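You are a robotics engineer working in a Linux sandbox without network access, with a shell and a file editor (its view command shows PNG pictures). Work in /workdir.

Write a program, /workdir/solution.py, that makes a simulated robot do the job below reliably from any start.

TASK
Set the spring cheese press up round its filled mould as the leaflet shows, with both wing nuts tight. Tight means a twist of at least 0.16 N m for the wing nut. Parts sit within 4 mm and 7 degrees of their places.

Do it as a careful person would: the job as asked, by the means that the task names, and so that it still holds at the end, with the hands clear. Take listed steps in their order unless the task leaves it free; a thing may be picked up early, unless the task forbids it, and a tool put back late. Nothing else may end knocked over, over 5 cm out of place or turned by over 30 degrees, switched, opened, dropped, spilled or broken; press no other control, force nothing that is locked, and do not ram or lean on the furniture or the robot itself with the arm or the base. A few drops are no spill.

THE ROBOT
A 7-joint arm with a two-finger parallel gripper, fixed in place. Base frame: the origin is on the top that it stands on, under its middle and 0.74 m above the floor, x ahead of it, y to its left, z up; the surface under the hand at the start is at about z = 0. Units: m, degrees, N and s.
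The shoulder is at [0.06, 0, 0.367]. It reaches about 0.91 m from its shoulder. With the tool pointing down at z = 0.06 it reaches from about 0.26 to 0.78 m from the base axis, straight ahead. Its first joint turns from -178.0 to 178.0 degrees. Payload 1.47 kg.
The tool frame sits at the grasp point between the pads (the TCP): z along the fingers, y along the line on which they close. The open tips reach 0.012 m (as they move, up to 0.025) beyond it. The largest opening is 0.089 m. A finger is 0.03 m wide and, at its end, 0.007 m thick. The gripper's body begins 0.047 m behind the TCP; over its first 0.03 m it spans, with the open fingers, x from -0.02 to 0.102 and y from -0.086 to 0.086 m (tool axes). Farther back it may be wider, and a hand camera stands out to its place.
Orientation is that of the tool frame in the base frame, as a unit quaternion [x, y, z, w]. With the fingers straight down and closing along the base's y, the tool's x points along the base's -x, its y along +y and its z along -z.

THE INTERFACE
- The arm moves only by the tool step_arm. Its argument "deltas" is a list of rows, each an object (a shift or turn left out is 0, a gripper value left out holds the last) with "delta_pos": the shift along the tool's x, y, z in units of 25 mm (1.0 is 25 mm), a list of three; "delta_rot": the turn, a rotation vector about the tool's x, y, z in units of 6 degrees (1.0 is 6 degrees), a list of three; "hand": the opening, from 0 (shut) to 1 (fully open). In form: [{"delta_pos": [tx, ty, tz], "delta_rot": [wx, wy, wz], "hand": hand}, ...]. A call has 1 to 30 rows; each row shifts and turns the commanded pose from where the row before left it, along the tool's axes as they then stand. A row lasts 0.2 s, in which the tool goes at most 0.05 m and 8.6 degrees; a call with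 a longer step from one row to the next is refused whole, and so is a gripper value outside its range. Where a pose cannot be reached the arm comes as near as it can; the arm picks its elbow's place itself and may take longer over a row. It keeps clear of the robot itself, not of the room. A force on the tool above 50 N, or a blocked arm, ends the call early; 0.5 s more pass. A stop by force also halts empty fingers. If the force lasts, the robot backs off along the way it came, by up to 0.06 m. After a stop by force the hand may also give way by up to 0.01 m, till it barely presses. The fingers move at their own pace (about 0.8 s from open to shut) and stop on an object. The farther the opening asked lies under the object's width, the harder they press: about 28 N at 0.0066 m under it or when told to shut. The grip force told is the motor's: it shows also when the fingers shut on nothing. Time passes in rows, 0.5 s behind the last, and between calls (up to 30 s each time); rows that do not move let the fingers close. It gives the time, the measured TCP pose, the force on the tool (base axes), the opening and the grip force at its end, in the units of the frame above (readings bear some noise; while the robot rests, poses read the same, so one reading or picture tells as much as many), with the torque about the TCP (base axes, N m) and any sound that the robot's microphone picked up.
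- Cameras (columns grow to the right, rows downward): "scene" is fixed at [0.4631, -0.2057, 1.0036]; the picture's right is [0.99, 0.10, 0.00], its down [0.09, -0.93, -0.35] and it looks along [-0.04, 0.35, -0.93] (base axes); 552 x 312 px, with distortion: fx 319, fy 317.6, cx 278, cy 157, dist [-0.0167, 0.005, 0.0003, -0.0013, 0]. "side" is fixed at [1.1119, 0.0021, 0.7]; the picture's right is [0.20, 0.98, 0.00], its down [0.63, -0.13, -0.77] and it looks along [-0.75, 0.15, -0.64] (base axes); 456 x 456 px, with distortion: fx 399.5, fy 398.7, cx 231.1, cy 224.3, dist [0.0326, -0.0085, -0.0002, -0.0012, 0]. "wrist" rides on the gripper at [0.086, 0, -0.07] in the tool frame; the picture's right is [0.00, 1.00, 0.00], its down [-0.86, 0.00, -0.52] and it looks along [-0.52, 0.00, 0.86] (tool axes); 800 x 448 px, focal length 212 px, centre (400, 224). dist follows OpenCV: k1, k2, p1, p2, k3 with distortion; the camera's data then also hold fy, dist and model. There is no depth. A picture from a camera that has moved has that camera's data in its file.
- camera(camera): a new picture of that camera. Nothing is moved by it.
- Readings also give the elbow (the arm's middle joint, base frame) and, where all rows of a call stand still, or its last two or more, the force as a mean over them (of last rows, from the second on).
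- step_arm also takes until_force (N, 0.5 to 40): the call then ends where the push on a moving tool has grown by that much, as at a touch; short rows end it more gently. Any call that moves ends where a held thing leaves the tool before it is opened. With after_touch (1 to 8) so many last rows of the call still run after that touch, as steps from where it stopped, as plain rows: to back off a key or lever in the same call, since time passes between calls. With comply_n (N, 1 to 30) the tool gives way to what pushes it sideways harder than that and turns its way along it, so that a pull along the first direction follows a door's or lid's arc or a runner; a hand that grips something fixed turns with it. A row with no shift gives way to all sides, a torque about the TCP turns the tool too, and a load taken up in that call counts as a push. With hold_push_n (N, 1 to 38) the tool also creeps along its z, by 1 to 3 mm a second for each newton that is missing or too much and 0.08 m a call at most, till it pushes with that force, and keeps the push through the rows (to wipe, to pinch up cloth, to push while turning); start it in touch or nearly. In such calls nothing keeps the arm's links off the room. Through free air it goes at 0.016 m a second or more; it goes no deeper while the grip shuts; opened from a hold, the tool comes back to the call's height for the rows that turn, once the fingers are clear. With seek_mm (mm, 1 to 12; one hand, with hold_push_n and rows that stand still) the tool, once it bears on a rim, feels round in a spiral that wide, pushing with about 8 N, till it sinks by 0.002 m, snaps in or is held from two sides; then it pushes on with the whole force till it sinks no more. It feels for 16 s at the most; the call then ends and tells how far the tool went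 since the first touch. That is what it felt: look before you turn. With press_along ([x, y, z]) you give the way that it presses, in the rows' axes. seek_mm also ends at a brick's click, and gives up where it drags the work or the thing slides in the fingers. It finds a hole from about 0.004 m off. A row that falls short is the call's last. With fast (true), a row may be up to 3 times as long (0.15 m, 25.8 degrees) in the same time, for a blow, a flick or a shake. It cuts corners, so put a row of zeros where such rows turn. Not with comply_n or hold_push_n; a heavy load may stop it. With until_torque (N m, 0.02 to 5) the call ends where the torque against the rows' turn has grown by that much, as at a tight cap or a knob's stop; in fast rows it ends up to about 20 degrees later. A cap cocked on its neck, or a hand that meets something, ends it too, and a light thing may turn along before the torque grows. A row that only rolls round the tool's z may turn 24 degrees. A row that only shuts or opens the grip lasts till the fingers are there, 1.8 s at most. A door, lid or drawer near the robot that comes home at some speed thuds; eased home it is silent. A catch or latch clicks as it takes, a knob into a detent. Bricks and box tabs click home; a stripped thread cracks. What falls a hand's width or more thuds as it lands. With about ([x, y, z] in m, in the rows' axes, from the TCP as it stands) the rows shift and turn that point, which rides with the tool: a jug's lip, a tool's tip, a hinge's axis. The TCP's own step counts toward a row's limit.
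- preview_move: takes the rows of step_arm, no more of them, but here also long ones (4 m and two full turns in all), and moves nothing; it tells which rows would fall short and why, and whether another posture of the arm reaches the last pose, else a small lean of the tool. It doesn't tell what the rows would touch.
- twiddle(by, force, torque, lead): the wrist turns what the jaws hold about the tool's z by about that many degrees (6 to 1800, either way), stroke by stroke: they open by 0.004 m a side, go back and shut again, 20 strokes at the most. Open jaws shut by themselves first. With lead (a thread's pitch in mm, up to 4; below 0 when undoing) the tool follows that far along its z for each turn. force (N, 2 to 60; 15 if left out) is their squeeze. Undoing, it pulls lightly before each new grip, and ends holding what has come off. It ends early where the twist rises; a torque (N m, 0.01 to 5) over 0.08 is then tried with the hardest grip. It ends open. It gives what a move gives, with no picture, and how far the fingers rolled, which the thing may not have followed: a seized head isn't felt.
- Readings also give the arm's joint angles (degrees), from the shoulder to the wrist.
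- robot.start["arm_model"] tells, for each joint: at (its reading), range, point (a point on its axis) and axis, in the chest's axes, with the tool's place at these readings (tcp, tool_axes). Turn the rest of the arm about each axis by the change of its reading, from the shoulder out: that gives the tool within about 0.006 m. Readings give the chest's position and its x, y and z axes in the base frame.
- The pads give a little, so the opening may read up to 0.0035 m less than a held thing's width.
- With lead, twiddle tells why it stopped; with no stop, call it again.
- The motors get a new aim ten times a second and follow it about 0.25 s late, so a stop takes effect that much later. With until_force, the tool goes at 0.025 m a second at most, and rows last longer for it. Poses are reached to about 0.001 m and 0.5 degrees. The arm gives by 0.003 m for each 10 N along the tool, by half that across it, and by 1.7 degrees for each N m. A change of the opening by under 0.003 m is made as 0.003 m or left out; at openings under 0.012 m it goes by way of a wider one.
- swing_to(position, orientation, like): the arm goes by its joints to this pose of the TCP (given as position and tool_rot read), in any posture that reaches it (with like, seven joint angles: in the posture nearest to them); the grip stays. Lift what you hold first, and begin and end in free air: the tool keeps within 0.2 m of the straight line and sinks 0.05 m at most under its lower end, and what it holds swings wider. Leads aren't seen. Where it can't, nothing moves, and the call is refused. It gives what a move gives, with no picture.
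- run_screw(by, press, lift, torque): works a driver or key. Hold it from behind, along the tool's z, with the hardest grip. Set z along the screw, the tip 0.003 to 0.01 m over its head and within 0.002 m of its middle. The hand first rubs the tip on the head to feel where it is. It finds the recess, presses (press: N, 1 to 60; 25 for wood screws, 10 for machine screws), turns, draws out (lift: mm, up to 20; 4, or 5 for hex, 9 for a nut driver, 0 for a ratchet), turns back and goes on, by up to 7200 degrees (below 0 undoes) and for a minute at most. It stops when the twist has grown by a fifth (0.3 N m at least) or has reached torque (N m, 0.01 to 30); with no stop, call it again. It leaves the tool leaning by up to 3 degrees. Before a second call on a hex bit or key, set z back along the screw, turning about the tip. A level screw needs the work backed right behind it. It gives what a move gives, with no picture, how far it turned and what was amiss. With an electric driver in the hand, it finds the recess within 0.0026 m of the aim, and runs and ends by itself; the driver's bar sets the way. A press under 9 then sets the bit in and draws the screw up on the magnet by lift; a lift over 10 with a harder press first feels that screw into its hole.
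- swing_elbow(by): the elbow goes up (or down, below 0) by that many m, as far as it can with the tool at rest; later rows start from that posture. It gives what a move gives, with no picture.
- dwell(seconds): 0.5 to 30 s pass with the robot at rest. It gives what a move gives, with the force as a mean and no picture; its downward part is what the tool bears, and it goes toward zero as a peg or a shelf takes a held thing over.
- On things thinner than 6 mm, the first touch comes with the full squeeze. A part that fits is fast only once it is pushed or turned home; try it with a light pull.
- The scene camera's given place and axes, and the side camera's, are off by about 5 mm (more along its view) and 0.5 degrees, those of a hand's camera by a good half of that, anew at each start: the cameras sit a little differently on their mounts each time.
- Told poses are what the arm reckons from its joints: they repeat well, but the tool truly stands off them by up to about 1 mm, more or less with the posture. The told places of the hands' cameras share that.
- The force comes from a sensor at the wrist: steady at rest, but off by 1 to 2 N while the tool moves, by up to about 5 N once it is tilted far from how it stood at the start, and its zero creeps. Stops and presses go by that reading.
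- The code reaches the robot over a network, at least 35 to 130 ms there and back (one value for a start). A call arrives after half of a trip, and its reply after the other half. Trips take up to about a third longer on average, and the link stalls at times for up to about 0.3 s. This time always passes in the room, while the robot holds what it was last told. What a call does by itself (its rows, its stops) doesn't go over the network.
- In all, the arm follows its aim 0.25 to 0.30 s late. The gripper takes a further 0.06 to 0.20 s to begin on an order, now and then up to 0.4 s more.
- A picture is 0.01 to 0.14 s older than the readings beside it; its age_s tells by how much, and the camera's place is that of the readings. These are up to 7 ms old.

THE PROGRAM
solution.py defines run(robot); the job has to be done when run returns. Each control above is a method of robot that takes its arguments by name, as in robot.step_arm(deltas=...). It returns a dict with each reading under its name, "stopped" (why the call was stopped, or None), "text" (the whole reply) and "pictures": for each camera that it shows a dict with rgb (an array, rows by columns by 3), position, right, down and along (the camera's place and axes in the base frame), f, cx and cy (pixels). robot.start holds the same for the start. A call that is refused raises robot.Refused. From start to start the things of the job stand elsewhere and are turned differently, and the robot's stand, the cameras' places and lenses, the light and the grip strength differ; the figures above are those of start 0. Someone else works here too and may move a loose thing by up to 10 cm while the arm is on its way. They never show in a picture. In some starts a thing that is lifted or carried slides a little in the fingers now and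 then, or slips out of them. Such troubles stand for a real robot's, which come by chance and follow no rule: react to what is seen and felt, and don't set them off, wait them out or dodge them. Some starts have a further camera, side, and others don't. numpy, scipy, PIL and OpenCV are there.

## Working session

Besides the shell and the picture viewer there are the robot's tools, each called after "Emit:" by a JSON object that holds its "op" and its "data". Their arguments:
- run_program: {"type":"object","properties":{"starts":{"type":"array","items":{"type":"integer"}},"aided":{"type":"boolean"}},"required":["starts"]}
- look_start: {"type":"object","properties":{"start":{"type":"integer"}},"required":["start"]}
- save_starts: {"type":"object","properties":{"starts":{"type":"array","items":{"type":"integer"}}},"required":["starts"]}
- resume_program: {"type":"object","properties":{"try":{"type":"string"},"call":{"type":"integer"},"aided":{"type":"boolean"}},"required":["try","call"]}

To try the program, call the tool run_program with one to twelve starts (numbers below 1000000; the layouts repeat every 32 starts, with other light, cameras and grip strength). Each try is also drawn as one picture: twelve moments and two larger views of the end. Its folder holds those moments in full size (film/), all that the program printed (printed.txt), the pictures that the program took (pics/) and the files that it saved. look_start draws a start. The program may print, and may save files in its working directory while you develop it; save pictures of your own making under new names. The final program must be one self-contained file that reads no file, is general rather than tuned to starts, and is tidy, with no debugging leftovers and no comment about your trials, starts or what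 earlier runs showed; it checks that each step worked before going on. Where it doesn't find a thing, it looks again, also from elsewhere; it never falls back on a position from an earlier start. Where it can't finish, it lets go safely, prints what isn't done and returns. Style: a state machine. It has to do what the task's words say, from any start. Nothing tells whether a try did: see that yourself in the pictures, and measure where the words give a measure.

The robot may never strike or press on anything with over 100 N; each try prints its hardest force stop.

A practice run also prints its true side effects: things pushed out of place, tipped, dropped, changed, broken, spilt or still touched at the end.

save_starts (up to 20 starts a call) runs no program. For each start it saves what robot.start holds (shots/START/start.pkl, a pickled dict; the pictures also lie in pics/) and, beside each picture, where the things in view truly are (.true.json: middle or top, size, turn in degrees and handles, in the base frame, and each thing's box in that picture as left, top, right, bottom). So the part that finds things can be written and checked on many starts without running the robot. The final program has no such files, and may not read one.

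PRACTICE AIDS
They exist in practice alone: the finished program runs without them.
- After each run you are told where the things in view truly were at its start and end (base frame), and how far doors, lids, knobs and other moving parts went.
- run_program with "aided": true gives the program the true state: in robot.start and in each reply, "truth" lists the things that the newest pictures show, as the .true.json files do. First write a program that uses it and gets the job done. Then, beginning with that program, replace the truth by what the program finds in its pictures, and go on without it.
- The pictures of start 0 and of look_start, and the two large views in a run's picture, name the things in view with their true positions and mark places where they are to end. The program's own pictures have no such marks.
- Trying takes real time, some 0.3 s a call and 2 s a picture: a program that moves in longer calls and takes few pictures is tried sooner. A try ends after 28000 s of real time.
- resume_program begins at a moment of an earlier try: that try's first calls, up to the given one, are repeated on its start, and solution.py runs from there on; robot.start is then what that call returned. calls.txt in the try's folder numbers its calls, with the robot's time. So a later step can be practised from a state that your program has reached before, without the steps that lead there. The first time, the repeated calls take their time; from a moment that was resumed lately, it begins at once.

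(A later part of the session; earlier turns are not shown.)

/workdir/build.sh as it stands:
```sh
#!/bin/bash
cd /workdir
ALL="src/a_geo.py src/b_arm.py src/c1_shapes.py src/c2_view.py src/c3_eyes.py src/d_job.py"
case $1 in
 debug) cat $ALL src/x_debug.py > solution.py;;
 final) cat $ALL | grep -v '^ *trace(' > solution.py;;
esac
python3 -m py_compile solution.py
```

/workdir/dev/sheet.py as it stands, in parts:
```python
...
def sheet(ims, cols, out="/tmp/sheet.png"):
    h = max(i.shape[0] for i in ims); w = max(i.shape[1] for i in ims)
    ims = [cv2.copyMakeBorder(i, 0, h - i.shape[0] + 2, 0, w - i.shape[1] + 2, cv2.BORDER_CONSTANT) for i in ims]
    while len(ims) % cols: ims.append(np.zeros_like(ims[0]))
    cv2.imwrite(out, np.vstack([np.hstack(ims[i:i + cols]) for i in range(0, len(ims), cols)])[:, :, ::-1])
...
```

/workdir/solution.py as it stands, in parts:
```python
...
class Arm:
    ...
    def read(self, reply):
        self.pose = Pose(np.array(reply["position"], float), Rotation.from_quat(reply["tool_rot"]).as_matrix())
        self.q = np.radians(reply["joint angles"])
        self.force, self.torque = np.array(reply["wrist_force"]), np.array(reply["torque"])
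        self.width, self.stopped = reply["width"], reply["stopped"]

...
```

View /tmp/sheet.png

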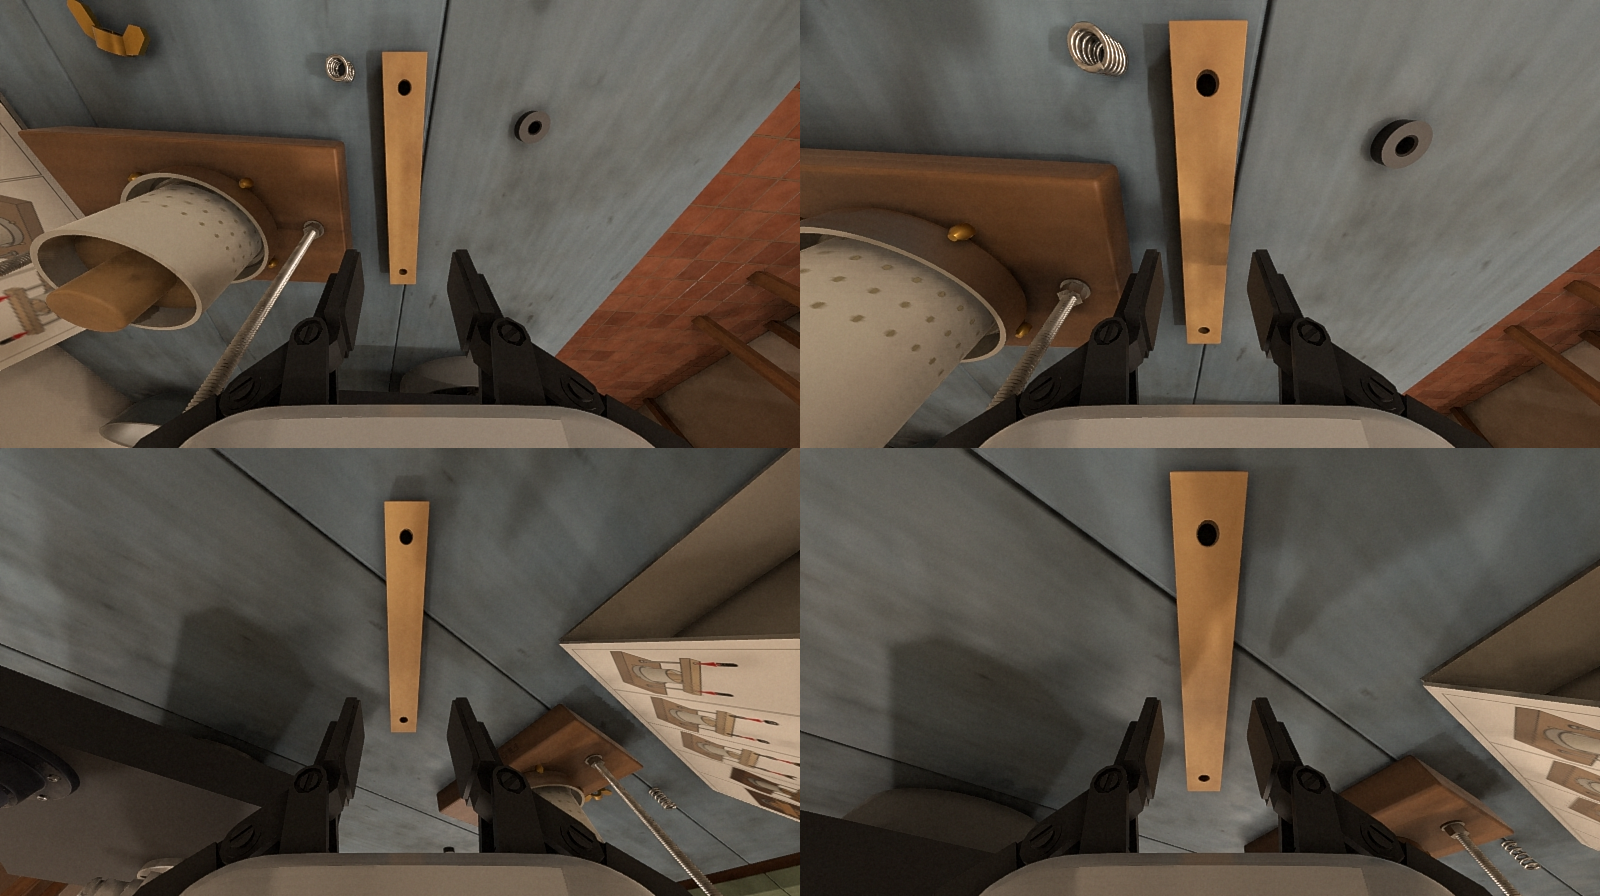

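```bash
cd /workdir; ./build.sh final; cp solution.py dev/final_v2.py; awk 'length>120' solution.py | wc -l; wc -l solution.py; grep -n "trace\|open(\|pickle\|truth\|_FITTED" solution.py; cat src/c1_shapes.py src/c2_view.py
```

```text
0
1761 solution.py


# ---------------------------------------------------------------- shapes, as the camera sees them

ROUNDING = 0.2 * MM       # what a rounded corner takes off an outline


def line(a, b):
    """Points of an edge, each with the edge's direction: (n, 2, 3)."""
    a, b = np.array(a, float), np.array(b, float)
    length = np.linalg.norm(b - a)
    count = int(np.clip(length / (2.5 * MM), 2, 40))
    points = a + (b - a) * ((np.arange(count) + 0.5) / count)[:, None]
    return np.stack([points, np.tile((b - a) / length, (count, 1))], 1)


def ring(radius, middle):
    angles = np.linspace(0, 2 * np.pi, int(np.clip(radius / (0.35 * MM), 14, 64)), endpoint=False)
    out = np.c_[np.cos(angles), np.sin(angles), 0 * angles]
    return np.stack([middle + radius * out, np.cross(UP, out)], 1)


class Body:
    """A convex piece of something; it hides what lies behind it."""

    def __init__(self, corners, edges=()):
        self.faces = np.unique(spatial.ConvexHull(corners).equations.round(6), axis=0)
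        self.fixed_edges = list(edges)
        self.core = np.vstack([share * corners + (1 - share) * corners.mean(0) for share in (0.4, 0.7)])

    def edges(self, eye):
        return self.fixed_edges

    def hides(self, points, eye):
        height = points @ self.faces[:, :3].T + self.faces[:, 3] + 0.15 * MM
        climb = (eye - points) @ self.faces[:, :3].T
        crossing = -height / np.where(climb == 0, 1e-12, climb)
        return np.where(climb < 0, crossing, 0).max(1, initial=0) < np.where(climb >= 0, crossing, 1).min(1, initial=1)


class Drum(Body):
    """An upright cylinder with slightly rounded rims; marks are the radii of further circles on its top."""

    def __init__(self, radius, bottom, top, at=(0, 0), marks=()):
        self.radius, self.ends = radius, np.array([(*at, bottom + ROUNDING), (*at, top - ROUNDING)], float)
        rings = [ring(radius - ROUNDING, end) for end in self.ends]
        super().__init__(np.vstack(rings)[::2, 0], rings + [ring(mark, self.ends[1]) for mark in marks])

    def edges(self, eye):
        toward = (eye - self.ends[0]) * FLAT
        turn = np.degrees(np.arccos(min(1, self.radius / np.linalg.norm(toward))))
        return self.fixed_edges + [line(*(self.ends + self.radius * level(heading(toward) + side * turn)))
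                                   for side in (-1, 1)]


class Cup(Drum):
    """A drum with a wall 3 mm thick and an open top."""

    def __init__(self, kind):
        self.inner = kind.width / 2 - 3 * MM
        super().__init__(kind.width / 2, 0, kind.height, marks=[self.inner])

    def hides(self, points, eye):
        at_rim = points + (eye - points) * (self.ends[1, 2] - points[:, 2:]) / (eye[2] - points[:, 2:])
        in_sight = np.maximum(np.hypot(*points.T[:2]), np.hypot(*at_rim.T[:2])) < self.inner
        return super().hides(points, eye) & ~in_sight


class Coil(Drum):
    """The spring: a drum from afar; from near by, the sides of that drum and the wire of its two end turns."""
    WIRE = 0.8 * MM

    def __init__(self):
        super().__init__(SPRING.width / 2 - 0.3 * MM, 0.3 * MM, SPRING.height - 0.3 * MM)
        turns = np.linspace(0, 7, 141)
        heights = np.interp(turns, [0, 1, 6, 7], [self.WIRE, 3 * MM, SPRING.height - 3 * MM, SPRING.height - self.WIRE])
        wire = np.array([(SPRING.width / 2 - self.WIRE) * level(360 * turn) + UP * z
                         for turn, z in zip(turns, heights)])
        along = np.gradient(wire, axis=0)
        self.wire = np.stack([wire, along / np.linalg.norm(along, axis=1, keepdims=True)], 1)[np.abs(turns - 3.5) > 2.5]
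        self.faces[:, 3] += 2 * MM    # one sees into the coil

    def edges(self, eye):
        if np.linalg.norm(eye) > 0.22:
            return super().edges(eye)
        points, along = self.wire.transpose(1, 0, 2)
        across = np.cross(along, eye - points)
        across *= self.WIRE / np.linalg.norm(across, axis=1, keepdims=True)
        return super().edges(eye)[-2:] + [np.stack([points + side * across, along], 1) for side in (-1, 1)]


def prism(outline, thickness, marks=()):
    """An outline in x and z, drawn out along y."""
    sides = [np.insert(np.array(outline, float), 1, side * thickness / 2, axis=1) for side in (-1, 1)]
    edges = [line(a, b) for side in sides for a, b in zip(side, np.roll(side, 1, 0))]
    return Body(np.vstack(sides), edges + [line(a, b) for a, b in zip(*sides)] + list(marks))


def block(kind, rounding, marks=()):
    corners = [(x * (kind.length / 2 - rounding), z * (kind.height - rounding))
               for x, z in ((-1, 0), (1, 0), (1, 1), (-1, 1))]
    return prism(corners, kind.width - 2 * rounding, marks)


def leaflet_face():
    corners = np.array([(x * LEAFLET.length / 2, up * LEAFLET_RUN - LEAFLET.width / 2, up * LEAFLET.height)
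                        for x, up in ((-1, 0), (1, 0), (1, 1), (-1, 1))])
    face = Body(np.vstack([corners, corners + [0, 2 * MM, 0]]),
                [line(a, b) for a, b in zip(corners, np.roll(corners, 1, 0))])
    face.core = np.vstack([line(*(corners[:2] + (corners[3] - corners[0]) * up))[2:-2:4, 0]
                           for up in np.arange(0.1, 1, 0.2)])
    return face


WING = np.array([(8, 2), (14, 4.5), (21, 16), (19, 21), (12, 20), (7, 12)]) * MM
RODS = [Drum(ROD_RADIUS, 0.042, ROD_TOP - 0.5 * MM, (side * ROD_AT, 0)) for side in (-1, 1)]
SHAPES = {
    BASE: [block(BASE, 2 * ROUNDING)] + RODS,
    LEAFLET: [leaflet_face()],
    DISH: [Cup(DISH)],
    MOULD: [Cup(MOULD)],
    FOLLOWER: [Drum(FOLLOWER.width / 2, 0, SHOULDER), Drum(KNOB_RADIUS, SHOULDER, FOLLOWER.height)],
    BAR: [block(BAR, ROUNDING / 2, [ring(4.6 * MM, [side * ROD_AT, 0, BAR.height]) for side in (-1, 1)])],
    SPRING: [Coil()],
    COLLAR: [Drum(COLLAR.width / 2, 0, COLLAR.height, marks=[4.6 * MM])],
    NUT: [Drum(NUT.width / 2, 0, SHOULDER, marks=[4.3 * MM])] + [prism(WING * [side, 1], 4 * MM) for side in (-1, 1)],
}


def box(x, y, z):
    return Body(np.array([(a, b, c) for a in x for b in y for c in z]))


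STAND_BODIES = [box((-0.135, 0.140), (-0.130, 0.220), (0.065, 0.105)), Drum(0.11, 0, 0.07),
                Drum(0.07, 0.1, 0.4, (0.06, 0)), Drum(0.035, 0.1, 1, (-0.09, 0.17))]


def finger_outline():
    """The outline of the fully open fingers, in the tool frame."""
    edges = (((15, 48, 11.2), (15, 51, 11.2)), ((15, 52.15, 10), (15, 52.15, -4)),
             ((11, 45.26, 12.5), (-11, 45.26, 12.5)), ((-16, 45.26, 10), (-16, 45.26, -16)))
    return np.vstack([line(*(np.array(edge) * [MM, side * MM, MM])) for edge in edges for side in (-1, 1)])


def hand_bodies(opening):
    """The gripper, in the tool frame."""
    tip, pad, bodies = tip_reach(opening), opening / 2, [box((-0.025, 0.022), (-0.05, 0.05), (-0.13, -0.044))]
    for side in (-1, 1):
        bodies.append(box((-0.0155, 0.0155), (side * pad, side * (pad + 0.008)), (tip - 0.06, tip + 0.5 * MM)))
        linkage = ((pad, tip - 0.016), (pad + 0.012, tip - 0.016), (pad + 0.024, tip - 0.044), (pad, tip - 0.06))
        knuckle = ((pad, tip - 0.042), (pad + 0.024, tip - 0.040), (0.063 + 0.31 * opening, -0.064), (0.02, -0.064))
        bodies += [Body(np.array([(x, side * y, z) for x in (-0.016, 0.016) for y, z in part]))
                   for part in (linkage, knuckle)]
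    return bodies


def hidden(points, eye, things):
    """Which points lie behind one of the things, given as (pose, bodies)."""
    behind = np.zeros(len(points), bool)
    for pose, bodies in things:
        inward = pose.inverse()
        for body in bodies:
            behind |= body.hides(inward(points), inward(eye))
    return behind


# ---------------------------------------------------------------- pictures

def sample(image, pixels):
    pixels = np.asarray(pixels, np.float32)
    values = cv2.remap(image, pixels.reshape(len(pixels), -1, 2), None, cv2.INTER_LINEAR)
    return values.reshape(pixels.shape[:-1] + image.shape[2:])


def blur(image, sigma):
    return cv2.GaussianBlur(image, (0, 0), sigma)


def ramp(values, zero, one):
    return np.clip((values - zero) / (one - zero), 0, 1).astype(np.float32)


def surroundings(image):
    """The image without its small things."""
    coarse = ndimage.median_filter(cv2.resize(image, None, fx=0.25, fy=0.25, interpolation=cv2.INTER_AREA), 11)
    return cv2.resize(coarse, image.shape[::-1])


@dataclass
class Calibration:
    mount: Pose = field(default_factory=lambda: Pose(np.zeros(3)))    # the camera's true pose in its told frame
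    warmth: float = 0.0      # of the table's colour
    light: float = 0.0
    offset: np.ndarray = field(default_factory=lambda: np.zeros(3))    # of the tool's told places from the camera's


class View:
    """A picture of the hand's camera."""

    def __init__(self, picture, tool, opening, calibration):
        axes = Rotation.from_matrix(np.transpose([picture["right"], picture["down"], picture["along"]])).as_matrix()
        self.told, self.calibration = Pose(np.array(picture["position"], float), axes), calibration
        self.focal, self.centre = picture["f"], np.array([picture["cx"], picture["cy"]]) - 0.5
        self.tool, self.in_the_way = tool, [(tool, hand_bodies(opening)), (Pose(np.zeros(3)), STAND_BODIES)]
        rgb = blur(picture["rgb"].astype(np.float32), 0.6)
        self.size = np.array(rgb.shape[1::-1])
        red, green, blue = np.log(rgb + 4).transpose(2, 0, 1)
        self.light, self.warmth = (red + green + blue) / 3, blur(red - (green + blue) / 2, 0.7)
        scale = 8 * (blur(rgb.mean(2), 6)[..., None] + 25)
        self.slopes = [cv2.Sobel(rgb, cv2.CV_32F, dx, 1 - dx) / scale for dx in (1, 0)]
        self.likenesses = {}

    @property
    def camera(self):
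        return (self.told @ self.calibration.mount).shifted(self.calibration.offset)

    def project(self, points):
        local = self.camera.inverse()(points)
        return local[..., :2] / np.maximum(local[..., 2:], MM) * self.focal + self.centre

    def on_table(self, pixels):
        camera = self.camera
        rays = np.c_[(pixels - self.centre) / self.focal, np.ones(len(pixels))] @ camera.R.T
        return camera.p - rays * camera.p[2] / np.minimum(rays[:, 2:], -1e-3)

    def shows(self, points, things):
        framed = (np.abs(self.project(points) - self.size / 2) < self.size / 2 - 4).all(1)
        return framed & ~hidden(points, self.camera.p, self.in_the_way + things)

    def open_table(self, things):
        """An image that is 1 where nothing stands between the camera and the table."""
        pixels = np.dstack(np.meshgrid(*(np.arange(1.5, size, 4) for size in self.size)))
        covered = hidden(self.on_table(pixels.reshape(-1, 2)), self.camera.p, self.in_the_way + things)
        clear = cv2.erode(1 - covered.reshape(pixels.shape[:2]).astype(np.float32), np.ones((2, 2)))
        return cv2.resize(clear, self.light.shape[::-1])

    def bare(self):
        """An image that is 1 where the colour is the table's, in light or shade."""
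        too_light = min(self.calibration.light + 0.7, np.log(240))
        glare = ramp(cv2.dilate(self.light, np.ones((5, 5))), too_light - 0.15, too_light)
        return ramp(self.warmth - self.calibration.warmth, 0.19, 0.11) * (1 - glare)

    def colour_match(self, kind):
        """An image that is 1 where the colour suits a kind of part."""
        warmer = self.warmth - self.calibration.warmth
        if kind in (BASE, FOLLOWER, BAR, NUT):
            glint = ramp(self.light, np.log(215), np.log(235)) if kind is NUT else 0
            return np.maximum(ramp(warmer, 0.25, 0.42), glint)
        neutral = ramp(warmer, 0.52, 0.36)
        if kind is COLLAR:
            return neutral * ramp(warmer, 0.04, 0.12) * ramp(self.light - self.calibration.light, 0, -0.4)
        if kind is SPRING:
            sparkle = np.sqrt(blur((self.light - blur(self.light, 2)) ** 2, 2))
            return neutral * ramp(warmer, 0.04, 0.14) * ramp(sparkle, 0.03, 0.08)
        if kind is LEAFLET:
            printed = np.sqrt(blur((self.light - blur(self.light, 3)) ** 2, 8))
            return ramp(printed, 0.04, 0.12) * (1 - self.bare())
        return neutral * (1 - self.bare())

    def likeness(self, kind):
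        if kind not in self.likenesses:
            self.likenesses[kind] = self.colour_match(kind)
        return self.likenesses[kind]

    def edges(self, kind, pose, things):
        """The edge points of a part that show in this picture, in the part's frame."""
        edges = np.vstack([edge for body in SHAPES[kind] for edge in body.edges(pose.inverse()(self.camera.p))])
        return edges[self.shows(pose(edges[:, 0]), [(pose, SHAPES[kind]), *things])]

    def normals(self, points, directions):
        """Where edge points lie in the picture, and the way across the edge there."""
        pixels = self.project(points)
        along = self.project(points + directions * 0.1 * MM) - pixels
        return pixels, along[..., ::-1] * [1, -1] / (np.linalg.norm(along, axis=-1, keepdims=True) + 1e-9)

    def contrast(self, pixels, normals):
        """How sharply the colour changes across an edge, and not along it."""
        dx, dy = (sample(slope, pixels) for slope in self.slopes)
        nx, ny = normals[..., :1].astype(np.float32), normals[..., 1:].astype(np.float32)
        across, along = np.linalg.norm(dx * nx + dy * ny, axis=-1), np.linalg.norm(dx * ny - dy * nx, axis=-1)
        return np.maximum(across - 0.5 * along, 0)


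def belief(contrast):
    return contrast ** 2 / (contrast ** 2 + 0.04 ** 2)


class Fit:
    """Fits a part's edges to pictures.

    The part may shift along and turn about the axes of a frame, by about spread (three lengths, three angles)."""
    STEPS = np.arange(-4, 4.1, 0.5)

    def __init__(self, kind, prior, frame, spread, views, things):
        self.kind, self.prior, self.frame, self.views, self.things = kind, prior, frame, views, things
        self.spread = np.r_[spread[:3], np.radians(spread[3:])]
        self.pose, self.quality = prior, 0.0

    def moved(self, changes):
        """Places and axes of the part after changes (m, 6), which are in units of the spread."""
        changes = changes * self.spread
        turns = Rotation.from_rotvec(changes[:, 3:] @ self.frame.R.T).as_matrix()
        return self.frame(changes[:, :3]) + turns @ (self.prior.p - self.frame.p), turns @ self.prior.R

    def posed(self, change):
        places, axes = self.moved(change[None])
        return Pose(places[0], axes[0])

    def seen(self, change):
        sights = [(view, view.edges(self.kind, self.posed(change), self.things)) for view in self.views]
        return [(view, edges) for view, edges in sights if len(edges) > 8]

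    def drawn(self, view, edges, changes):
        places, axes = self.moved(changes)
        turns = axes.transpose(0, 2, 1)
        return view.normals(edges[:, 0] @ turns + places[:, None], edges[:, 1] @ turns)

    def refine(self, change, sights):
        """Pulls the edge points to the nearest edges in the pictures. Returns the change and the share that met one."""
        for reach in (2.5, 2, 1.5, 1.2, 1, 1):
            rows, misses, weights = [], [], []
            for view, edges in sights:
                pixels, normals = self.drawn(view, edges, change + np.vstack([np.zeros(6), 1e-3 * np.eye(6)]))
                rows.append(((pixels[1:] - pixels[0]) * normals[0]).sum(-1).T / 1e-3)
                across = normals[0][:, None]
                profile = view.contrast(pixels[0][:, None] + across * self.STEPS[:, None], across)
                left, here, right = profile[:, :-2], profile[:, 1:-1], profile[:, 2:]
                peaks = self.STEPS[1:-1] + 0.25 * (right - left) / np.maximum(2 * here - left - right, 1e-6)
                worth = ((here >= left) & (here > right)) * belief(here) / (1 + (peaks / reach) ** 2) ** 2
                best = np.arange(len(edges)), worth.argmax(1)
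                misses.append(peaks[best] * (worth[best] > 0))
                weights.append(worth[best])
            J, miss, weight = np.vstack(rows), np.concatenate(misses), np.concatenate(weights)
            trust = weight * 150 / len(weight)
            change = change + np.linalg.solve(J.T * trust @ J + np.eye(6), J.T * trust @ miss - change)
        return change, weight.sum() / (len(weight) + 10)

    def filled(self):
        """The share of the part's outline that is filled with its colour."""
        points = self.pose(np.vstack([body.core for body in SHAPES[self.kind][:1 if self.kind is BASE else None]]))
        shares = [sample(view.likeness(self.kind), view.project(points))[view.shows(points, self.things)]
                  for view in self.views]
        return np.concatenate(shares + [[1]]).mean()

    def solve(self, tries):
        """Tries poses at random within the spread, and refines the best of them."""
        sights = self.seen(np.zeros(6))
        if not sights:
            return self
        changes = np.random.default_rng(0).normal(size=(tries, 6)) * np.linspace(0, 1.3, tries)[:, None] ** 0.5
        stride = 1 + sum(len(edges) for _, edges in sights) // 150
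        scores = np.hstack([belief(view.contrast(*self.drawn(view, edges[::stride], changes)))
                            for view, edges in sights]).mean(1)
        found = [self.refine(change, sights) for change in changes[[0, *np.argsort(-scores)[:1 + tries // 400]]]]
        change = max(found, key=lambda result: result[1] - 0.004 * result[0] @ result[0])[0]
        sights = self.seen(change)
        if sights:
            change, met = self.refine(change, sights)
            self.pose = self.posed(change)
            self.quality = met * self.filled()
        return self


def best_fit(kind, prior, frame, spread, views, things, tries):
    """A fit that, in a single view of a spring, also tries where its wire ends."""
    fits = []
    for phase in range(0, 360, 45 if kind is SPRING and len(views) == 1 else 360):
        turn = Pose(np.zeros(3), spin(phase))
        fits.append(Fit(kind, prior @ turn, frame, spread, views, things).solve(tries))
        fits[-1].pose = fits[-1].pose @ turn.inverse()
    return max(fits, key=lambda fit: fit.quality)


def likeliest(fits):
    """The first of the fits, unless another is clearly better."""
    return max(fits, key=lambda fit: fit.quality * (1.25 if fit is fits[0] else 1))


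class FingerFit(Fit):
    """Fits the open fingers, which tells how the camera is shifted on its mount."""

    def __init__(self, view):
        spread = (3 * MM, 3 * MM, 6 * MM, 0.3, 0.3, 0.3)
        super().__init__(None, view.tool, Pose(view.tool.p, view.camera.R), spread, [view], [])

    def seen(self, change):
        return [(self.views[0], finger_outline())]

    def filled(self):
        return 1
```

```bash
cd /workdir; python3 - <<'EOF'
import ast, re, collections
src=open('solution.py').read(); t=ast.parse(src)
words=collections.Counter(re.findall(r'[A-Za-z_]\w*',src))
for n in ast.walk(t):
    if isinstance(n,(ast.FunctionDef,ast.ClassDef)) and words[n.name]<2 and not n.name.startswith('__'): print('unused def',n.name)
    if isinstance(n,ast.FunctionDef):
        st={x.id for x in ast.walk(n) if isinstance(x,ast.Name) and isinstance(x.ctx,ast.Store)}
        ld={x.id for x in ast.walk(n) if isinstance(x,ast.Name) and isinstance(x.ctx,ast.Load)}
        args={a.arg for a in n.args.args}
        u=(st|args)-ld-{'_','self'}
        if u: print(n.name,u)
for n in t.body:
    if isinstance(n,ast.Assign):
        for x in ast.walk(n.targets[0]):
            if isinstance(x,ast.Name) and words[x.id]<2: print('unused const',x.id)
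EOF
md5sum solution.py
```

```text
edges {'eye'}
seen {'change'}
c1be634c6805dba47e96d19590343c75  solution.py
```

Emit:
{"op": "run_program", "data": {"starts": [2028,2029,2030,2031,2032,2033,2034,2035,2036,2037,2038,2039]}}

```text
start 2028: the program ran to its end; ended at 789 s after 449 calls; force stops 0; side effects: none; picture: runs/049_start2028/film.png
truly, at the start (base frame, m): press base middle [0.207, 0.487, 0.096], turned 72.0 degrees; drip dish middle [0.095, 0.72, 0.01], turned -92.0 degrees; filled cheese mould middle [0.267, 0.738, 0.036], turned 149.0 degrees; cheese follower middle [0.135, 0.278, 0.022], turned 116.0 degrees; cross bar middle [0.066, 0.531, 0.009], turned -88.0 degrees; press spring middle [-0.118, 0.301, 0.014], turned 47.0 degrees; thrust collar middle [0.285, 0.19, 0.005], turned 11.0 degrees; press spring middle [-0.013, 0.393, 0.014], turned 32.0 degrees; thrust collar middle [0.264, 0.275, 0.005], turned 152.0 degrees; wing nut middle [-0.04, 0.451, 0.008], turned 155.0 degrees; wing nut middle [0.0, 0.598, 0.008], turned -142.0 degrees; cheese press leaflet middle [0.448, 0.557, 0.133], turned -90.0 degrees
truly, at the end (base frame, m): press base middle [0.207, 0.487, 0.096], turned 72.0 degrees; drip dish middle [0.208, 0.487, 0.042], turned -52.0 degrees; filled cheese mould middle [0.207, 0.487, 0.071], turned -124.0 degrees; cheese follower middle [0.207, 0.487, 0.103], turned 54.0 degrees; cross bar middle [0.207, 0.487, 0.134], turned -108.0 degrees; press spring middle [0.18, 0.403, 0.157], turned 57.0 degrees; thrust collar middle [0.234, 0.571, 0.175], turned -51.0 degrees; press spring middle [0.234, 0.57, 0.157], turned 72.0 degrees; thrust collar middle [0.18, 0.403, 0.175], turned -90.0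 degrees; wing nut middle [0.233, 0.57, 0.191], turned 171.0 degrees; wing nut middle [0.18, 0.403, 0.191], turned 171.0 degrees; cheese press leaflet middle [0.448, 0.557, 0.133], turned -90.0 degrees
The press is set up, and both wing nuts are tight.

start 2029: the program ran to its end; ended at 824 s after 456 calls; force stops 0; side effects: none; picture: runs/049_start2029/film.png
truly, at the start (base frame, m): press base middle [0.444, 0.173, 0.096], turned -96.0 degrees; drip dish middle [0.205, -0.024, 0.01], turned -10.0 degrees; filled cheese mould middle [0.215, 0.218, 0.036], turned 1.0 degrees; cheese follower middle [0.762, 0.18, 0.022], turned -133.0 degrees; cross bar middle [0.344, -0.104, 0.009], turned 89.0 degrees; press spring middle [0.688, -0.045, 0.014], turned -83.0 degrees; thrust collar middle [0.709, 0.047, 0.005], turned -88.0 degrees; press spring middle [0.654, 0.163, 0.014], turned 97.0 degrees; thrust collar middle [0.514, 0.014, 0.005], turned -94.0 degrees; wing nut middle [0.575, 0.049, 0.008], turned 24.0 degrees; wing nut middle [0.531, -0.044, 0.008], turned -59.0 degrees; cheese press leaflet middle [0.351, 0.418, 0.133], turned 1.0 degrees
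truly, at the end (base frame, m): press base middle [0.443, 0.173, 0.096], turned -96.0 degrees; drip dish middle [0.444, 0.173, 0.042], turned 76.0 degrees; filled cheese mould middle [0.443, 0.172, 0.071], turned -5.0 degrees; cheese follower middle [0.444, 0.172, 0.103], turned 22.0 degrees; cross bar middle [0.443, 0.173, 0.134], turned -97.0 degrees; press spring middle [0.452, 0.261, 0.157], turned -87.0 degrees; thrust collar middle [0.433, 0.086, 0.175], turned -111.0 degrees; press spring middle [0.434, 0.085, 0.157], turned 73.0 degrees; thrust collar middle [0.452, 0.261, 0.175], turned -40.0 degrees; wing nut middle [0.433, 0.085, 0.191], turned -177.0 degrees; wing nut middle [0.452, 0.26, 0.191], turned -164.0 degrees; cheese press leaflet middle [0.351, 0.418, 0.133], turned 1.0 degrees
pick: the jaws missed the follower
The press is set up, and both wing nuts are tight.

start 2030: the program ran to its end; ended at 816 s after 460 calls; force stops 0; side effects: none; picture: runs/049_start2030/film.png
truly, at the start (base frame, m): press base middle [0.33, 0.292, 0.096], turned 5.0 degrees; drip dish middle [0.094, 0.277, 0.01], turned -5.0 degrees; filled cheese mould middle [0.05, 0.397, 0.036], turned 91.0 degrees; cheese follower middle [0.532, 0.389, 0.022], turned -169.0 degrees; cross bar middle [0.338, 0.166, 0.009], turned 178.0 degrees; press spring middle [0.332, 0.417, 0.014], turned 33.0 degrees; thrust collar middle [0.279, 0.084, 0.005], turned -151.0 degrees; press spring middle [0.448, 0.406, 0.014], turned -165.0 degrees; thrust collar middle [0.574, 0.107, 0.005], turned -165.0 degrees; wing nut middle [0.69, 0.189, 0.008], turned -112.0 degrees; wing nut middle [0.521, 0.208, 0.008], turned 57.0 degrees; cheese press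 leaflet middle [0.355, 0.569, 0.133], turned 0.0 degrees
truly, at the end (base frame, m): press base middle [0.331, 0.291, 0.096], turned 5.0 degrees; drip dish middle [0.331, 0.291, 0.042], turned 155.0 degrees; filled cheese mould middle [0.33, 0.292, 0.071], turned 6.0 degrees; cheese follower middle [0.331, 0.292, 0.103], turned -104.0 degrees; cross bar middle [0.331, 0.292, 0.134], turned -175.0 degrees; press spring middle [0.418, 0.299, 0.157], turned 99.0 degrees; thrust collar middle [0.243, 0.283, 0.176], turned -70.0 degrees; press spring middle [0.243, 0.284, 0.157], turned -129.0 degrees; thrust collar middle [0.418, 0.3, 0.175], turned -69.0 degrees; wing nut middle [0.243, 0.283, 0.191], turned 106.0 degrees; wing nut middle [0.418, 0.299, 0.191], turned 105.0 degrees; cheese press leaflet middle [0.355, 0.569, 0.133], turned 0.0 degrees
pick: the drip dish is not where it was
The press is set up, and both wing nuts are tight.

start 2031: the program ran to its end; ended at 830 s after 455 calls; force stops 0; side effects: none; picture: runs/049_start2031/film.png
truly, at the start (base frame, m): press base middle [0.422, 0.352, 0.096], turned 0.0 degrees; drip dish middle [0.179, 0.167, 0.01], turned -14.0 degrees; filled cheese mould middle [0.214, 0.351, 0.036], turned 61.0 degrees; cheese follower middle [0.606, 0.239, 0.022], turned 78.0 degrees; cross bar middle [0.343, 0.142, 0.009], turned -99.0 degrees; press spring middle [0.586, 0.058, 0.014], turned 101.0 degrees; thrust collar middle [0.449, 0.211, 0.005], turned -72.0 degrees; press spring middle [0.483, 0.109, 0.014], turned 95.0 degrees; thrust collar middle [0.606, 0.131, 0.005], turned 170.0 degrees; wing nut middle [0.501, 0.155, 0.008], turned 164.0 degrees; wing nut middle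 [0.704, 0.171, 0.008], turned -44.0 degrees
truly, at the end (base frame, m): press base middle [0.422, 0.351, 0.096], turned 0.0 degrees; drip dish middle [0.423, 0.35, 0.042], turned -78.0 degrees; filled cheese mould middle [0.422, 0.351, 0.071], turned 46.0 degrees; cheese follower middle [0.421, 0.352, 0.103], turned 124.0 degrees; cross bar middle [0.422, 0.351, 0.134], turned 180.0 degrees; press spring middle [0.334, 0.352, 0.157], turned -164.0 degrees; thrust collar middle [0.334, 0.351, 0.176], turned -22.0 degrees; press spring middle [0.511, 0.351, 0.157], turned -158.0 degrees; thrust collar middle [0.511, 0.351, 0.175], turned -101.0 degrees; wing nut middle [0.334, 0.351, 0.191], turned -82.0 degrees; wing nut middle [0.51, 0.351, 0.191], turned -81.0 degrees; cheese press leaflet middle [0.435, 0.557, 0.133], turned -4.0 degrees
pick: the spring is not where it was
The press is set up, and both wing nuts are tight.

start 2032: the program ran to its end; ended at 859 s after 463 calls; force stops 0; side effects: none; picture: runs/049_start2032/film.png
truly, at the start (base frame, m): press base middle [0.3, 0.23, 0.096], turned 0.0 degrees; drip dish middle [0.233, 0.032, 0.01], turned 88.0 degrees; filled cheese mould middle [0.059, 0.32, 0.036], turned 36.0 degrees; cheese follower middle [0.69, 0.184, 0.022], turned 10.0 degrees; cross bar middle [0.48, 0.22, 0.009], turned 98.0 degrees; press spring middle [0.416, -0.001, 0.014], turned -65.0 degrees; thrust collar middle [0.508, 0.038, 0.005], turned -106.0 degrees; press spring middle [0.319, -0.014, 0.014], turned 82.0 degrees; thrust collar middle [0.592, 0.326, 0.005], turned 160.0 degrees; wing nut middle [0.254, 0.36, 0.008], turned -48.0 degrees; wing nut middle [0.611, 0.055, 0.008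], turned -102.0 degrees; cheese press leaflet middle [0.338, 0.514, 0.133], turned 3.0 degrees
truly, at the end (base frame, m): press base middle [0.3, 0.229, 0.096], turned 0.0 degrees; drip dish middle [0.3, 0.229, 0.042], turned 72.0 degrees; filled cheese mould middle [0.3, 0.23, 0.071], turned -55.0 degrees; cheese follower middle [0.3, 0.231, 0.103], turned 158.0 degrees; cross bar middle [0.3, 0.23, 0.134], turned 0.0 degrees; press spring middle [0.388, 0.229, 0.157], turned 22.0 degrees; thrust collar middle [0.388, 0.23, 0.176], turned -17.0 degrees; press spring middle [0.213, 0.23, 0.157], turned 155.0 degrees; thrust collar middle [0.213, 0.23, 0.175], turned -140.0 degrees; wing nut middle [0.212, 0.229, 0.191], turned 100.0 degrees; wing nut middle [0.388, 0.23, 0.191], turned -82.0 degrees; cheese press leaflet middle [0.338, 0.514, 0.133], turned 3.0 degrees
pick: the follower is not where it was
The press is set up, and both wing nuts are tight.

start 2033: the program ran to its end; ended at 737 s after 427 calls; force stops 0; side effects: none; picture: runs/049_start2033/film.png
truly, at the start (base frame, m): press base middle [0.519, 0.301, 0.096], turned -4.0 degrees; drip dish middle [0.254, 0.17, 0.01], turned -35.0 degrees; filled cheese mould middle [0.192, 0.364, 0.036], turned -80.0 degrees; cheese follower middle [0.758, 0.301, 0.022], turned -167.0 degrees; cross bar middle [0.456, 0.148, 0.009], turned -2.0 degrees; press spring middle [0.637, 0.135, 0.014], turned 25.0 degrees; thrust collar middle [0.707, 0.201, 0.005], turned 108.0 degrees; press spring middle [0.859, 0.22, 0.014], turned -111.0 degrees; thrust collar middle [0.685, 0.113, 0.005], turned -103.0 degrees; wing nut middle [0.589, 0.058, 0.008], turned -58.0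 degrees; wing nut middle [0.457, 0.045, 0.008], turned -169.0 degrees
truly, at the end (base frame, m): press base middle [0.52, 0.3, 0.096], turned -4.0 degrees; drip dish middle [0.519, 0.301, 0.042], turned -68.0 degrees; filled cheese mould middle [0.519, 0.3, 0.071], turned -114.0 degrees; cheese follower middle [0.519, 0.3, 0.103], turned -112.0 degrees; cross bar middle [0.52, 0.3, 0.134], turned -4.0 degrees; press spring middle [0.608, 0.295, 0.157], turned 110.0 degrees; thrust collar middle [0.607, 0.294, 0.175], turned 179.0 degrees; press spring middle [0.432, 0.306, 0.157], turned -40.0 degrees; thrust collar middle [0.432, 0.306, 0.175], turned -30.0 degrees; wing nut middle [0.432, 0.306, 0.191], turned 95.0 degrees; wing nut middle [0.607, 0.294, 0.191], turned -83.0 degrees; cheese press leaflet middle [0.542, 0.522, 0.133], turned -1.0 degrees
The press is set up, and both wing nuts are tight.

start 2034: the program ran to its end; ended at 765 s after 431 calls; force stops 0; side effects: none; picture: runs/049_start2034/film.png
truly, at the start (base frame, m): press base middle [0.45, 0.13, 0.096], turned 0.0 degrees; drip dish middle [0.228, 0.049, 0.01], turned 9.0 degrees; filled cheese mould middle [0.153, 0.295, 0.036], turned -34.0 degrees; cheese follower middle [0.74, 0.155, 0.022], turned -27.0 degrees; cross bar middle [0.401, -0.099, 0.009], turned 66.0 degrees; press spring middle [0.598, 0.158, 0.014], turned 145.0 degrees; thrust collar middle [0.493, 0.0, 0.005], turned -127.0 degrees; press spring middle [0.616, 0.11, 0.014], turned -47.0 degrees; thrust collar middle [0.625, 0.23, 0.005], turned -76.0 degrees; wing nut middle [0.771, 0.03, 0.008], turned -59.0 degrees; wing nut middle [0.55, -0.078, 0.008], turned -138.0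 degrees; cheese press leaflet middle [0.461, 0.372, 0.133], turned 0.0 degrees
truly, at the end (base frame, m): press base middle [0.45, 0.13, 0.096], turned 0.0 degrees; drip dish middle [0.45, 0.13, 0.042], turned 59.0 degrees; filled cheese mould middle [0.449, 0.13, 0.071], turned -139.0 degrees; cheese follower middle [0.45, 0.13, 0.103], turned -11.0 degrees; cross bar middle [0.45, 0.13, 0.134], turned 0.0 degrees; press spring middle [0.362, 0.13, 0.157], turned -125.0 degrees; thrust collar middle [0.538, 0.13, 0.176], turned -37.0 degrees; press spring middle [0.538, 0.13, 0.157], turned 104.0 degrees; thrust collar middle [0.362, 0.129, 0.175], turned 89.0 degrees; wing nut middle [0.538, 0.13, 0.191], turned -80.0 degrees; wing nut middle [0.362, 0.129, 0.191], turned 101.0 degrees; cheese press leaflet middle [0.461, 0.372, 0.133], turned 0.0 degrees
The press is set up, and both wing nuts are tight.

start 2035: the program ran to its end; ended at 836 s after 477 calls; force stops 0; side effects: none; picture: runs/049_start2035/film.png
truly, at the start (base frame, m): press base middle [0.262, 0.43, 0.096], turned 65.0 degrees; drip dish middle [0.203, 0.155, 0.01], turned 51.0 degrees; filled cheese mould middle [0.074, 0.32, 0.036], turned -8.0 degrees; cheese follower middle [0.409, 0.699, 0.022], turned -29.0 degrees; cross bar middle [0.437, 0.197, 0.009], turned -38.0 degrees; press spring middle [0.631, 0.337, 0.014], turned 92.0 degrees; thrust collar middle [0.639, 0.39, 0.005], turned 91.0 degrees; press spring middle [0.336, 0.59, 0.014], turned -76.0 degrees; thrust collar middle [0.461, 0.301, 0.005], turned -167.0 degrees; wing nut middle [0.557, 0.603, 0.008], turned 146.0 degrees; wing nut middle [0.506, 0.241, 0.008], turned -83.0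 degrees
truly, at the end (base frame, m): press base middle [0.263, 0.429, 0.096], turned 65.0 degrees; drip dish middle [0.261, 0.43, 0.042], turned -7.0 degrees; filled cheese mould middle [0.262, 0.429, 0.071], turned -123.0 degrees; cheese follower middle [0.262, 0.429, 0.103], turned 33.0 degrees; cross bar middle [0.263, 0.428, 0.134], turned 65.0 degrees; press spring middle [0.299, 0.508, 0.157], turned -1.0 degrees; thrust collar middle [0.3, 0.508, 0.175], turned -160.0 degrees; press spring middle [0.225, 0.349, 0.157], turned 65.0 degrees; thrust collar middle [0.226, 0.349, 0.175], turned -11.0 degrees; wing nut middle [0.225, 0.349, 0.191], turned -18.0 degrees; wing nut middle [0.3, 0.509, 0.191], turned 162.0 degrees; cheese press leaflet middle [0.121, 0.643, 0.133], turned 45.0 degrees
pick: the follower is not where it was
The press is set up, and both wing nuts are tight.

start 2036: the program ran to its end; ended at 947 s after 512 calls; force stops 0; side effects: none; picture: runs/049_start2036/film.png
truly, at the start (base frame, m): press base middle [0.427, -0.039, 0.096], turned -45.0 degrees; drip dish middle [0.2, 0.126, 0.01], turned -42.0 degrees; filled cheese mould middle [0.314, 0.185, 0.036], turned -145.0 degrees; cheese follower middle [0.716, -0.145, 0.022], turned -44.0 degrees; cross bar middle [0.193, -0.159, 0.009], turned 25.0 degrees; press spring middle [0.618, -0.025, 0.014], turned -21.0 degrees; thrust collar middle [0.532, -0.254, 0.005], turned 65.0 degrees; press spring middle [0.553, 0.059, 0.014], turned 45.0 degrees; thrust collar middle [0.577, -0.12, 0.005], turned -146.0 degrees; wing nut middle [0.439, -0.274, 0.008], turned 81.0 degrees; wing nut middle [0.262, -0.259, 0.008], turned 127.0 degrees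; cheese press leaflet middle [0.589, 0.205, 0.133], turned -46.0 degrees
truly, at the end (base frame, m): press base middle [0.427, -0.039, 0.096], turned -44.0 degrees; drip dish middle [0.426, -0.039, 0.042], turned -73.0 degrees; filled cheese mould middle [0.426, -0.039, 0.071], turned 111.0 degrees; cheese follower middle [0.427, -0.039, 0.103], turned -28.0 degrees; cross bar middle [0.428, -0.039, 0.134], turned 136.0 degrees; press spring middle [0.49, -0.1, 0.157], turned 68.0 degrees; thrust collar middle [0.364, 0.022, 0.175], turned 113.0 degrees; press spring middle [0.364, 0.023, 0.157], turned -157.0 degrees; thrust collar middle [0.49, -0.101, 0.175], turned -101.0 degrees; wing nut middle [0.363, 0.022, 0.191], turned -125.0 degrees; wing nut middle [0.49, -0.1, 0.191], turned 56.0 degrees; cheese press leaflet middle [0.589, 0.205, 0.133], turned -46.0 degrees
pick: the drip dish is not where it was
pick: the arm finds no way there
The press is set up, and both wing nuts are tight.

start 2037: the program ran to its end; ended at 908 s after 525 calls; force stops 0; side effects: none; picture: runs/049_start2037/film.png
truly, at the start (base frame, m): press base middle [0.254, -0.302, 0.096], turned 107.0 degrees; drip dish middle [0.255, -0.032, 0.01], turned -113.0 degrees; filled cheese mould middle [0.446, 0.003, 0.036], turned 116.0 degrees; cheese follower middle [0.39, -0.516, 0.022], turned -102.0 degrees; cross bar middle [0.056, -0.402, 0.009], turned 81.0 degrees; press spring middle [0.123, -0.529, 0.014], turned 65.0 degrees; thrust collar middle [0.419, -0.602, 0.005], turned 56.0 degrees; press spring middle [0.2, -0.484, 0.014], turned 145.0 degrees; thrust collar middle [0.044, -0.558, 0.005], turned -154.0 degrees; wing nut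 middle [0.259, -0.509, 0.008], turned 56.0 degrees; wing nut middle [0.413, -0.349, 0.008], turned 70.0 degrees; cheese press leaflet middle [0.562, -0.299, 0.133], turned -88.0 degrees
truly, at the end (base frame, m): press base middle [0.253, -0.301, 0.096], turned 107.0 degrees; drip dish middle [0.254, -0.301, 0.042], turned -99.0 degrees; filled cheese mould middle [0.253, -0.3, 0.071], turned 91.0 degrees; cheese follower middle [0.253, -0.301, 0.103], turned -161.0 degrees; cross bar middle [0.254, -0.301, 0.134], turned 107.0 degrees; press spring middle [0.278, -0.385, 0.157], turned 83.0 degrees; thrust collar middle [0.278, -0.386, 0.175], turned 128.0 degrees; press spring middle [0.229, -0.216, 0.157], turned 176.0 degrees; thrust collar middle [0.228, -0.217, 0.175], turned 47.0 degrees; wing nut middle [0.228, -0.216, 0.191], turned 27.0 degrees; wing nut middle [0.278, -0.385, 0.191], turned 25.0 degrees; cheese press leaflet middle [0.562, -0.299, 0.133], turned -88.0 degrees
carry: the drip dish has slipped
stand_up: the held thing left the tool; the commanded pose is now the measured one
The press is set up, and both wing nuts are tight.

start 2038: the program ran to its end; ended at 897 s after 491 calls; force stops 0; side effects: none; picture: runs/049_start2038/film.png
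truly, at the start (base frame, m): press base middle [0.32, -0.413, 0.096], turned -84.0 degrees; drip dish middle [0.156, -0.196, 0.01], turned -70.0 degrees; filled cheese mould middle [0.367, -0.157, 0.036], turned 21.0 degrees; cheese follower middle [0.162, -0.585, 0.022], turned -138.0 degrees; cross bar middle [0.167, -0.393, 0.009], turned -95.0 degrees; press spring middle [0.044, -0.386, 0.014], turned -130.0 degrees; thrust collar middle [0.3, -0.589, 0.005], turned -169.0 degrees; press spring middle [0.059, -0.433, 0.014], turned -176.0 degrees; thrust collar middle [0.255, -0.642, 0.005], turned 119.0 degrees; wing nut middle [0.353, -0.65, 0.008], turned -145.0 degrees; wing nut middle [0.294, -0.719, 0.008], turned 85.0 degrees; cheese press leaflet middle [0.574, -0.371, 0.133], turned -90.0 degrees
truly, at the end (base frame, m): press base middle [0.319, -0.413, 0.096], turned -84.0 degrees; drip dish middle [0.321, -0.412, 0.042], turned -6.0 degrees; filled cheese mould middle [0.32, -0.412, 0.071], turned -78.0 degrees; cheese follower middle [0.319, -0.411, 0.103], turned -132.0 degrees; cross bar middle [0.32, -0.413, 0.134], turned -84.0 degrees; press spring middle [0.328, -0.5, 0.157], turned -34.0 degrees; thrust collar middle [0.327, -0.5, 0.175], turned -107.0 degrees; press spring middle [0.311, -0.325, 0.157], turned -80.0 degrees; thrust collar middle [0.31, -0.325, 0.176], turned -176.0 degrees; wing nut middle [0.31, -0.325, 0.191], turned 15.0 degrees; wing nut middle [0.327, -0.5, 0.191], turned -166.0 degrees; cheese press leaflet middle [0.574, -0.371, 0.133], turned -90.0 degrees
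pick: the jaws missed the wing nut
stand_up: the wing nut is not where it was
The press is set up, and both wing nuts are tight.

start 2039: the program ran to its end; ended at 801 s after 454 calls; force stops 0; side effects: none; picture: runs/049_start2039/film.png
truly, at the start (base frame, m): press base middle [0.544, 0.245, 0.096], turned 5.0 degrees; drip dish middle [0.337, 0.11, 0.01], turned -23.0 degrees; filled cheese mould middle [0.268, 0.315, 0.036], turned 132.0 degrees; cheese follower middle [0.755, 0.253, 0.022], turned 113.0 degrees; cross bar middle [0.533, 0.105, 0.009], turned 2.0 degrees; press spring middle [0.756, 0.093, 0.014], turned -98.0 degrees; thrust collar middle [0.57, 0.365, 0.005], turned -82.0 degrees; press spring middle [0.693, 0.121, 0.014], turned -76.0 degrees; thrust collar middle [0.695, 0.06, 0.005], turned -71.0 degrees; wing nut middle [0.584, 0.003, 0.008], turned -163.0 degrees; wing nut middle [0.511, 0.019, 0.008], turned -65.0 degrees
truly, at the end (base frame, m): press base middle [0.544, 0.246, 0.096], turned 5.0 degrees; drip dish middle [0.544, 0.247, 0.042], turned 28.0 degrees; filled cheese mould middle [0.544, 0.246, 0.071], turned 137.0 degrees; cheese follower middle [0.544, 0.246, 0.103], turned 149.0 degrees; cross bar middle [0.544, 0.246, 0.134], turned 5.0 degrees; press spring middle [0.632, 0.254, 0.157], turned -17.0 degrees; thrust collar middle [0.632, 0.254, 0.175], turned -121.0 degrees; press spring middle [0.457, 0.238, 0.157], turned 4.0 degrees; thrust collar middle [0.457, 0.237, 0.175], turned 10.0 degrees; wing nut middle [0.457, 0.238, 0.191], turned 105.0 degrees; wing nut middle [0.632, 0.254, 0.191], turned -78.0 degrees; cheese press leaflet middle [0.56, 0.505, 0.133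], turned -3.0 degrees
The press is set up, and both wing nuts are tight.
```

```bash
cd /workdir; ls runs/049_start2036 runs/049_start2036/film; ls runs/049_start2036/pics | head -5; grep -n -i "refus" runs/049_start2036/calls.txt | head -20; python3 - <<'EOF'
import cv2, glob, numpy as np
ims=[]
for r in sorted(glob.glob('runs/049_start*')):
    f=sorted(glob.glob(r+'/pics/*wrist*.png'))[-1]
    im=cv2.imread(f)[:,150:650]; im=cv2.resize(im,None,fx=0.75,fy=0.75,interpolation=cv2.INTER_AREA)
    cv2.putText(im,r[-4:],(4,16),0,0.6,(0,0,255),2); ims.append(im)
cv2.imwrite('/tmp/sheet.png',np.vstack([np.hstack(ims[i:i+4]) for i in range(0,12,4)]))
EOF
```

```text
runs/049_start2036:
calls.txt
film
film.png
pics
printed.txt
solution.py

runs/049_start2036/film:
00_0s.png
01_32s.png
02_84s.png
03_149s.png
04_186s.png
05_234s.png
06_291s.png
07_381s.png
08_470s.png
09_646s.png
10_804s.png
11_947s.png
000_scene.json
000_scene.png
000_side.json
000_side.png
000_wrist.json
```

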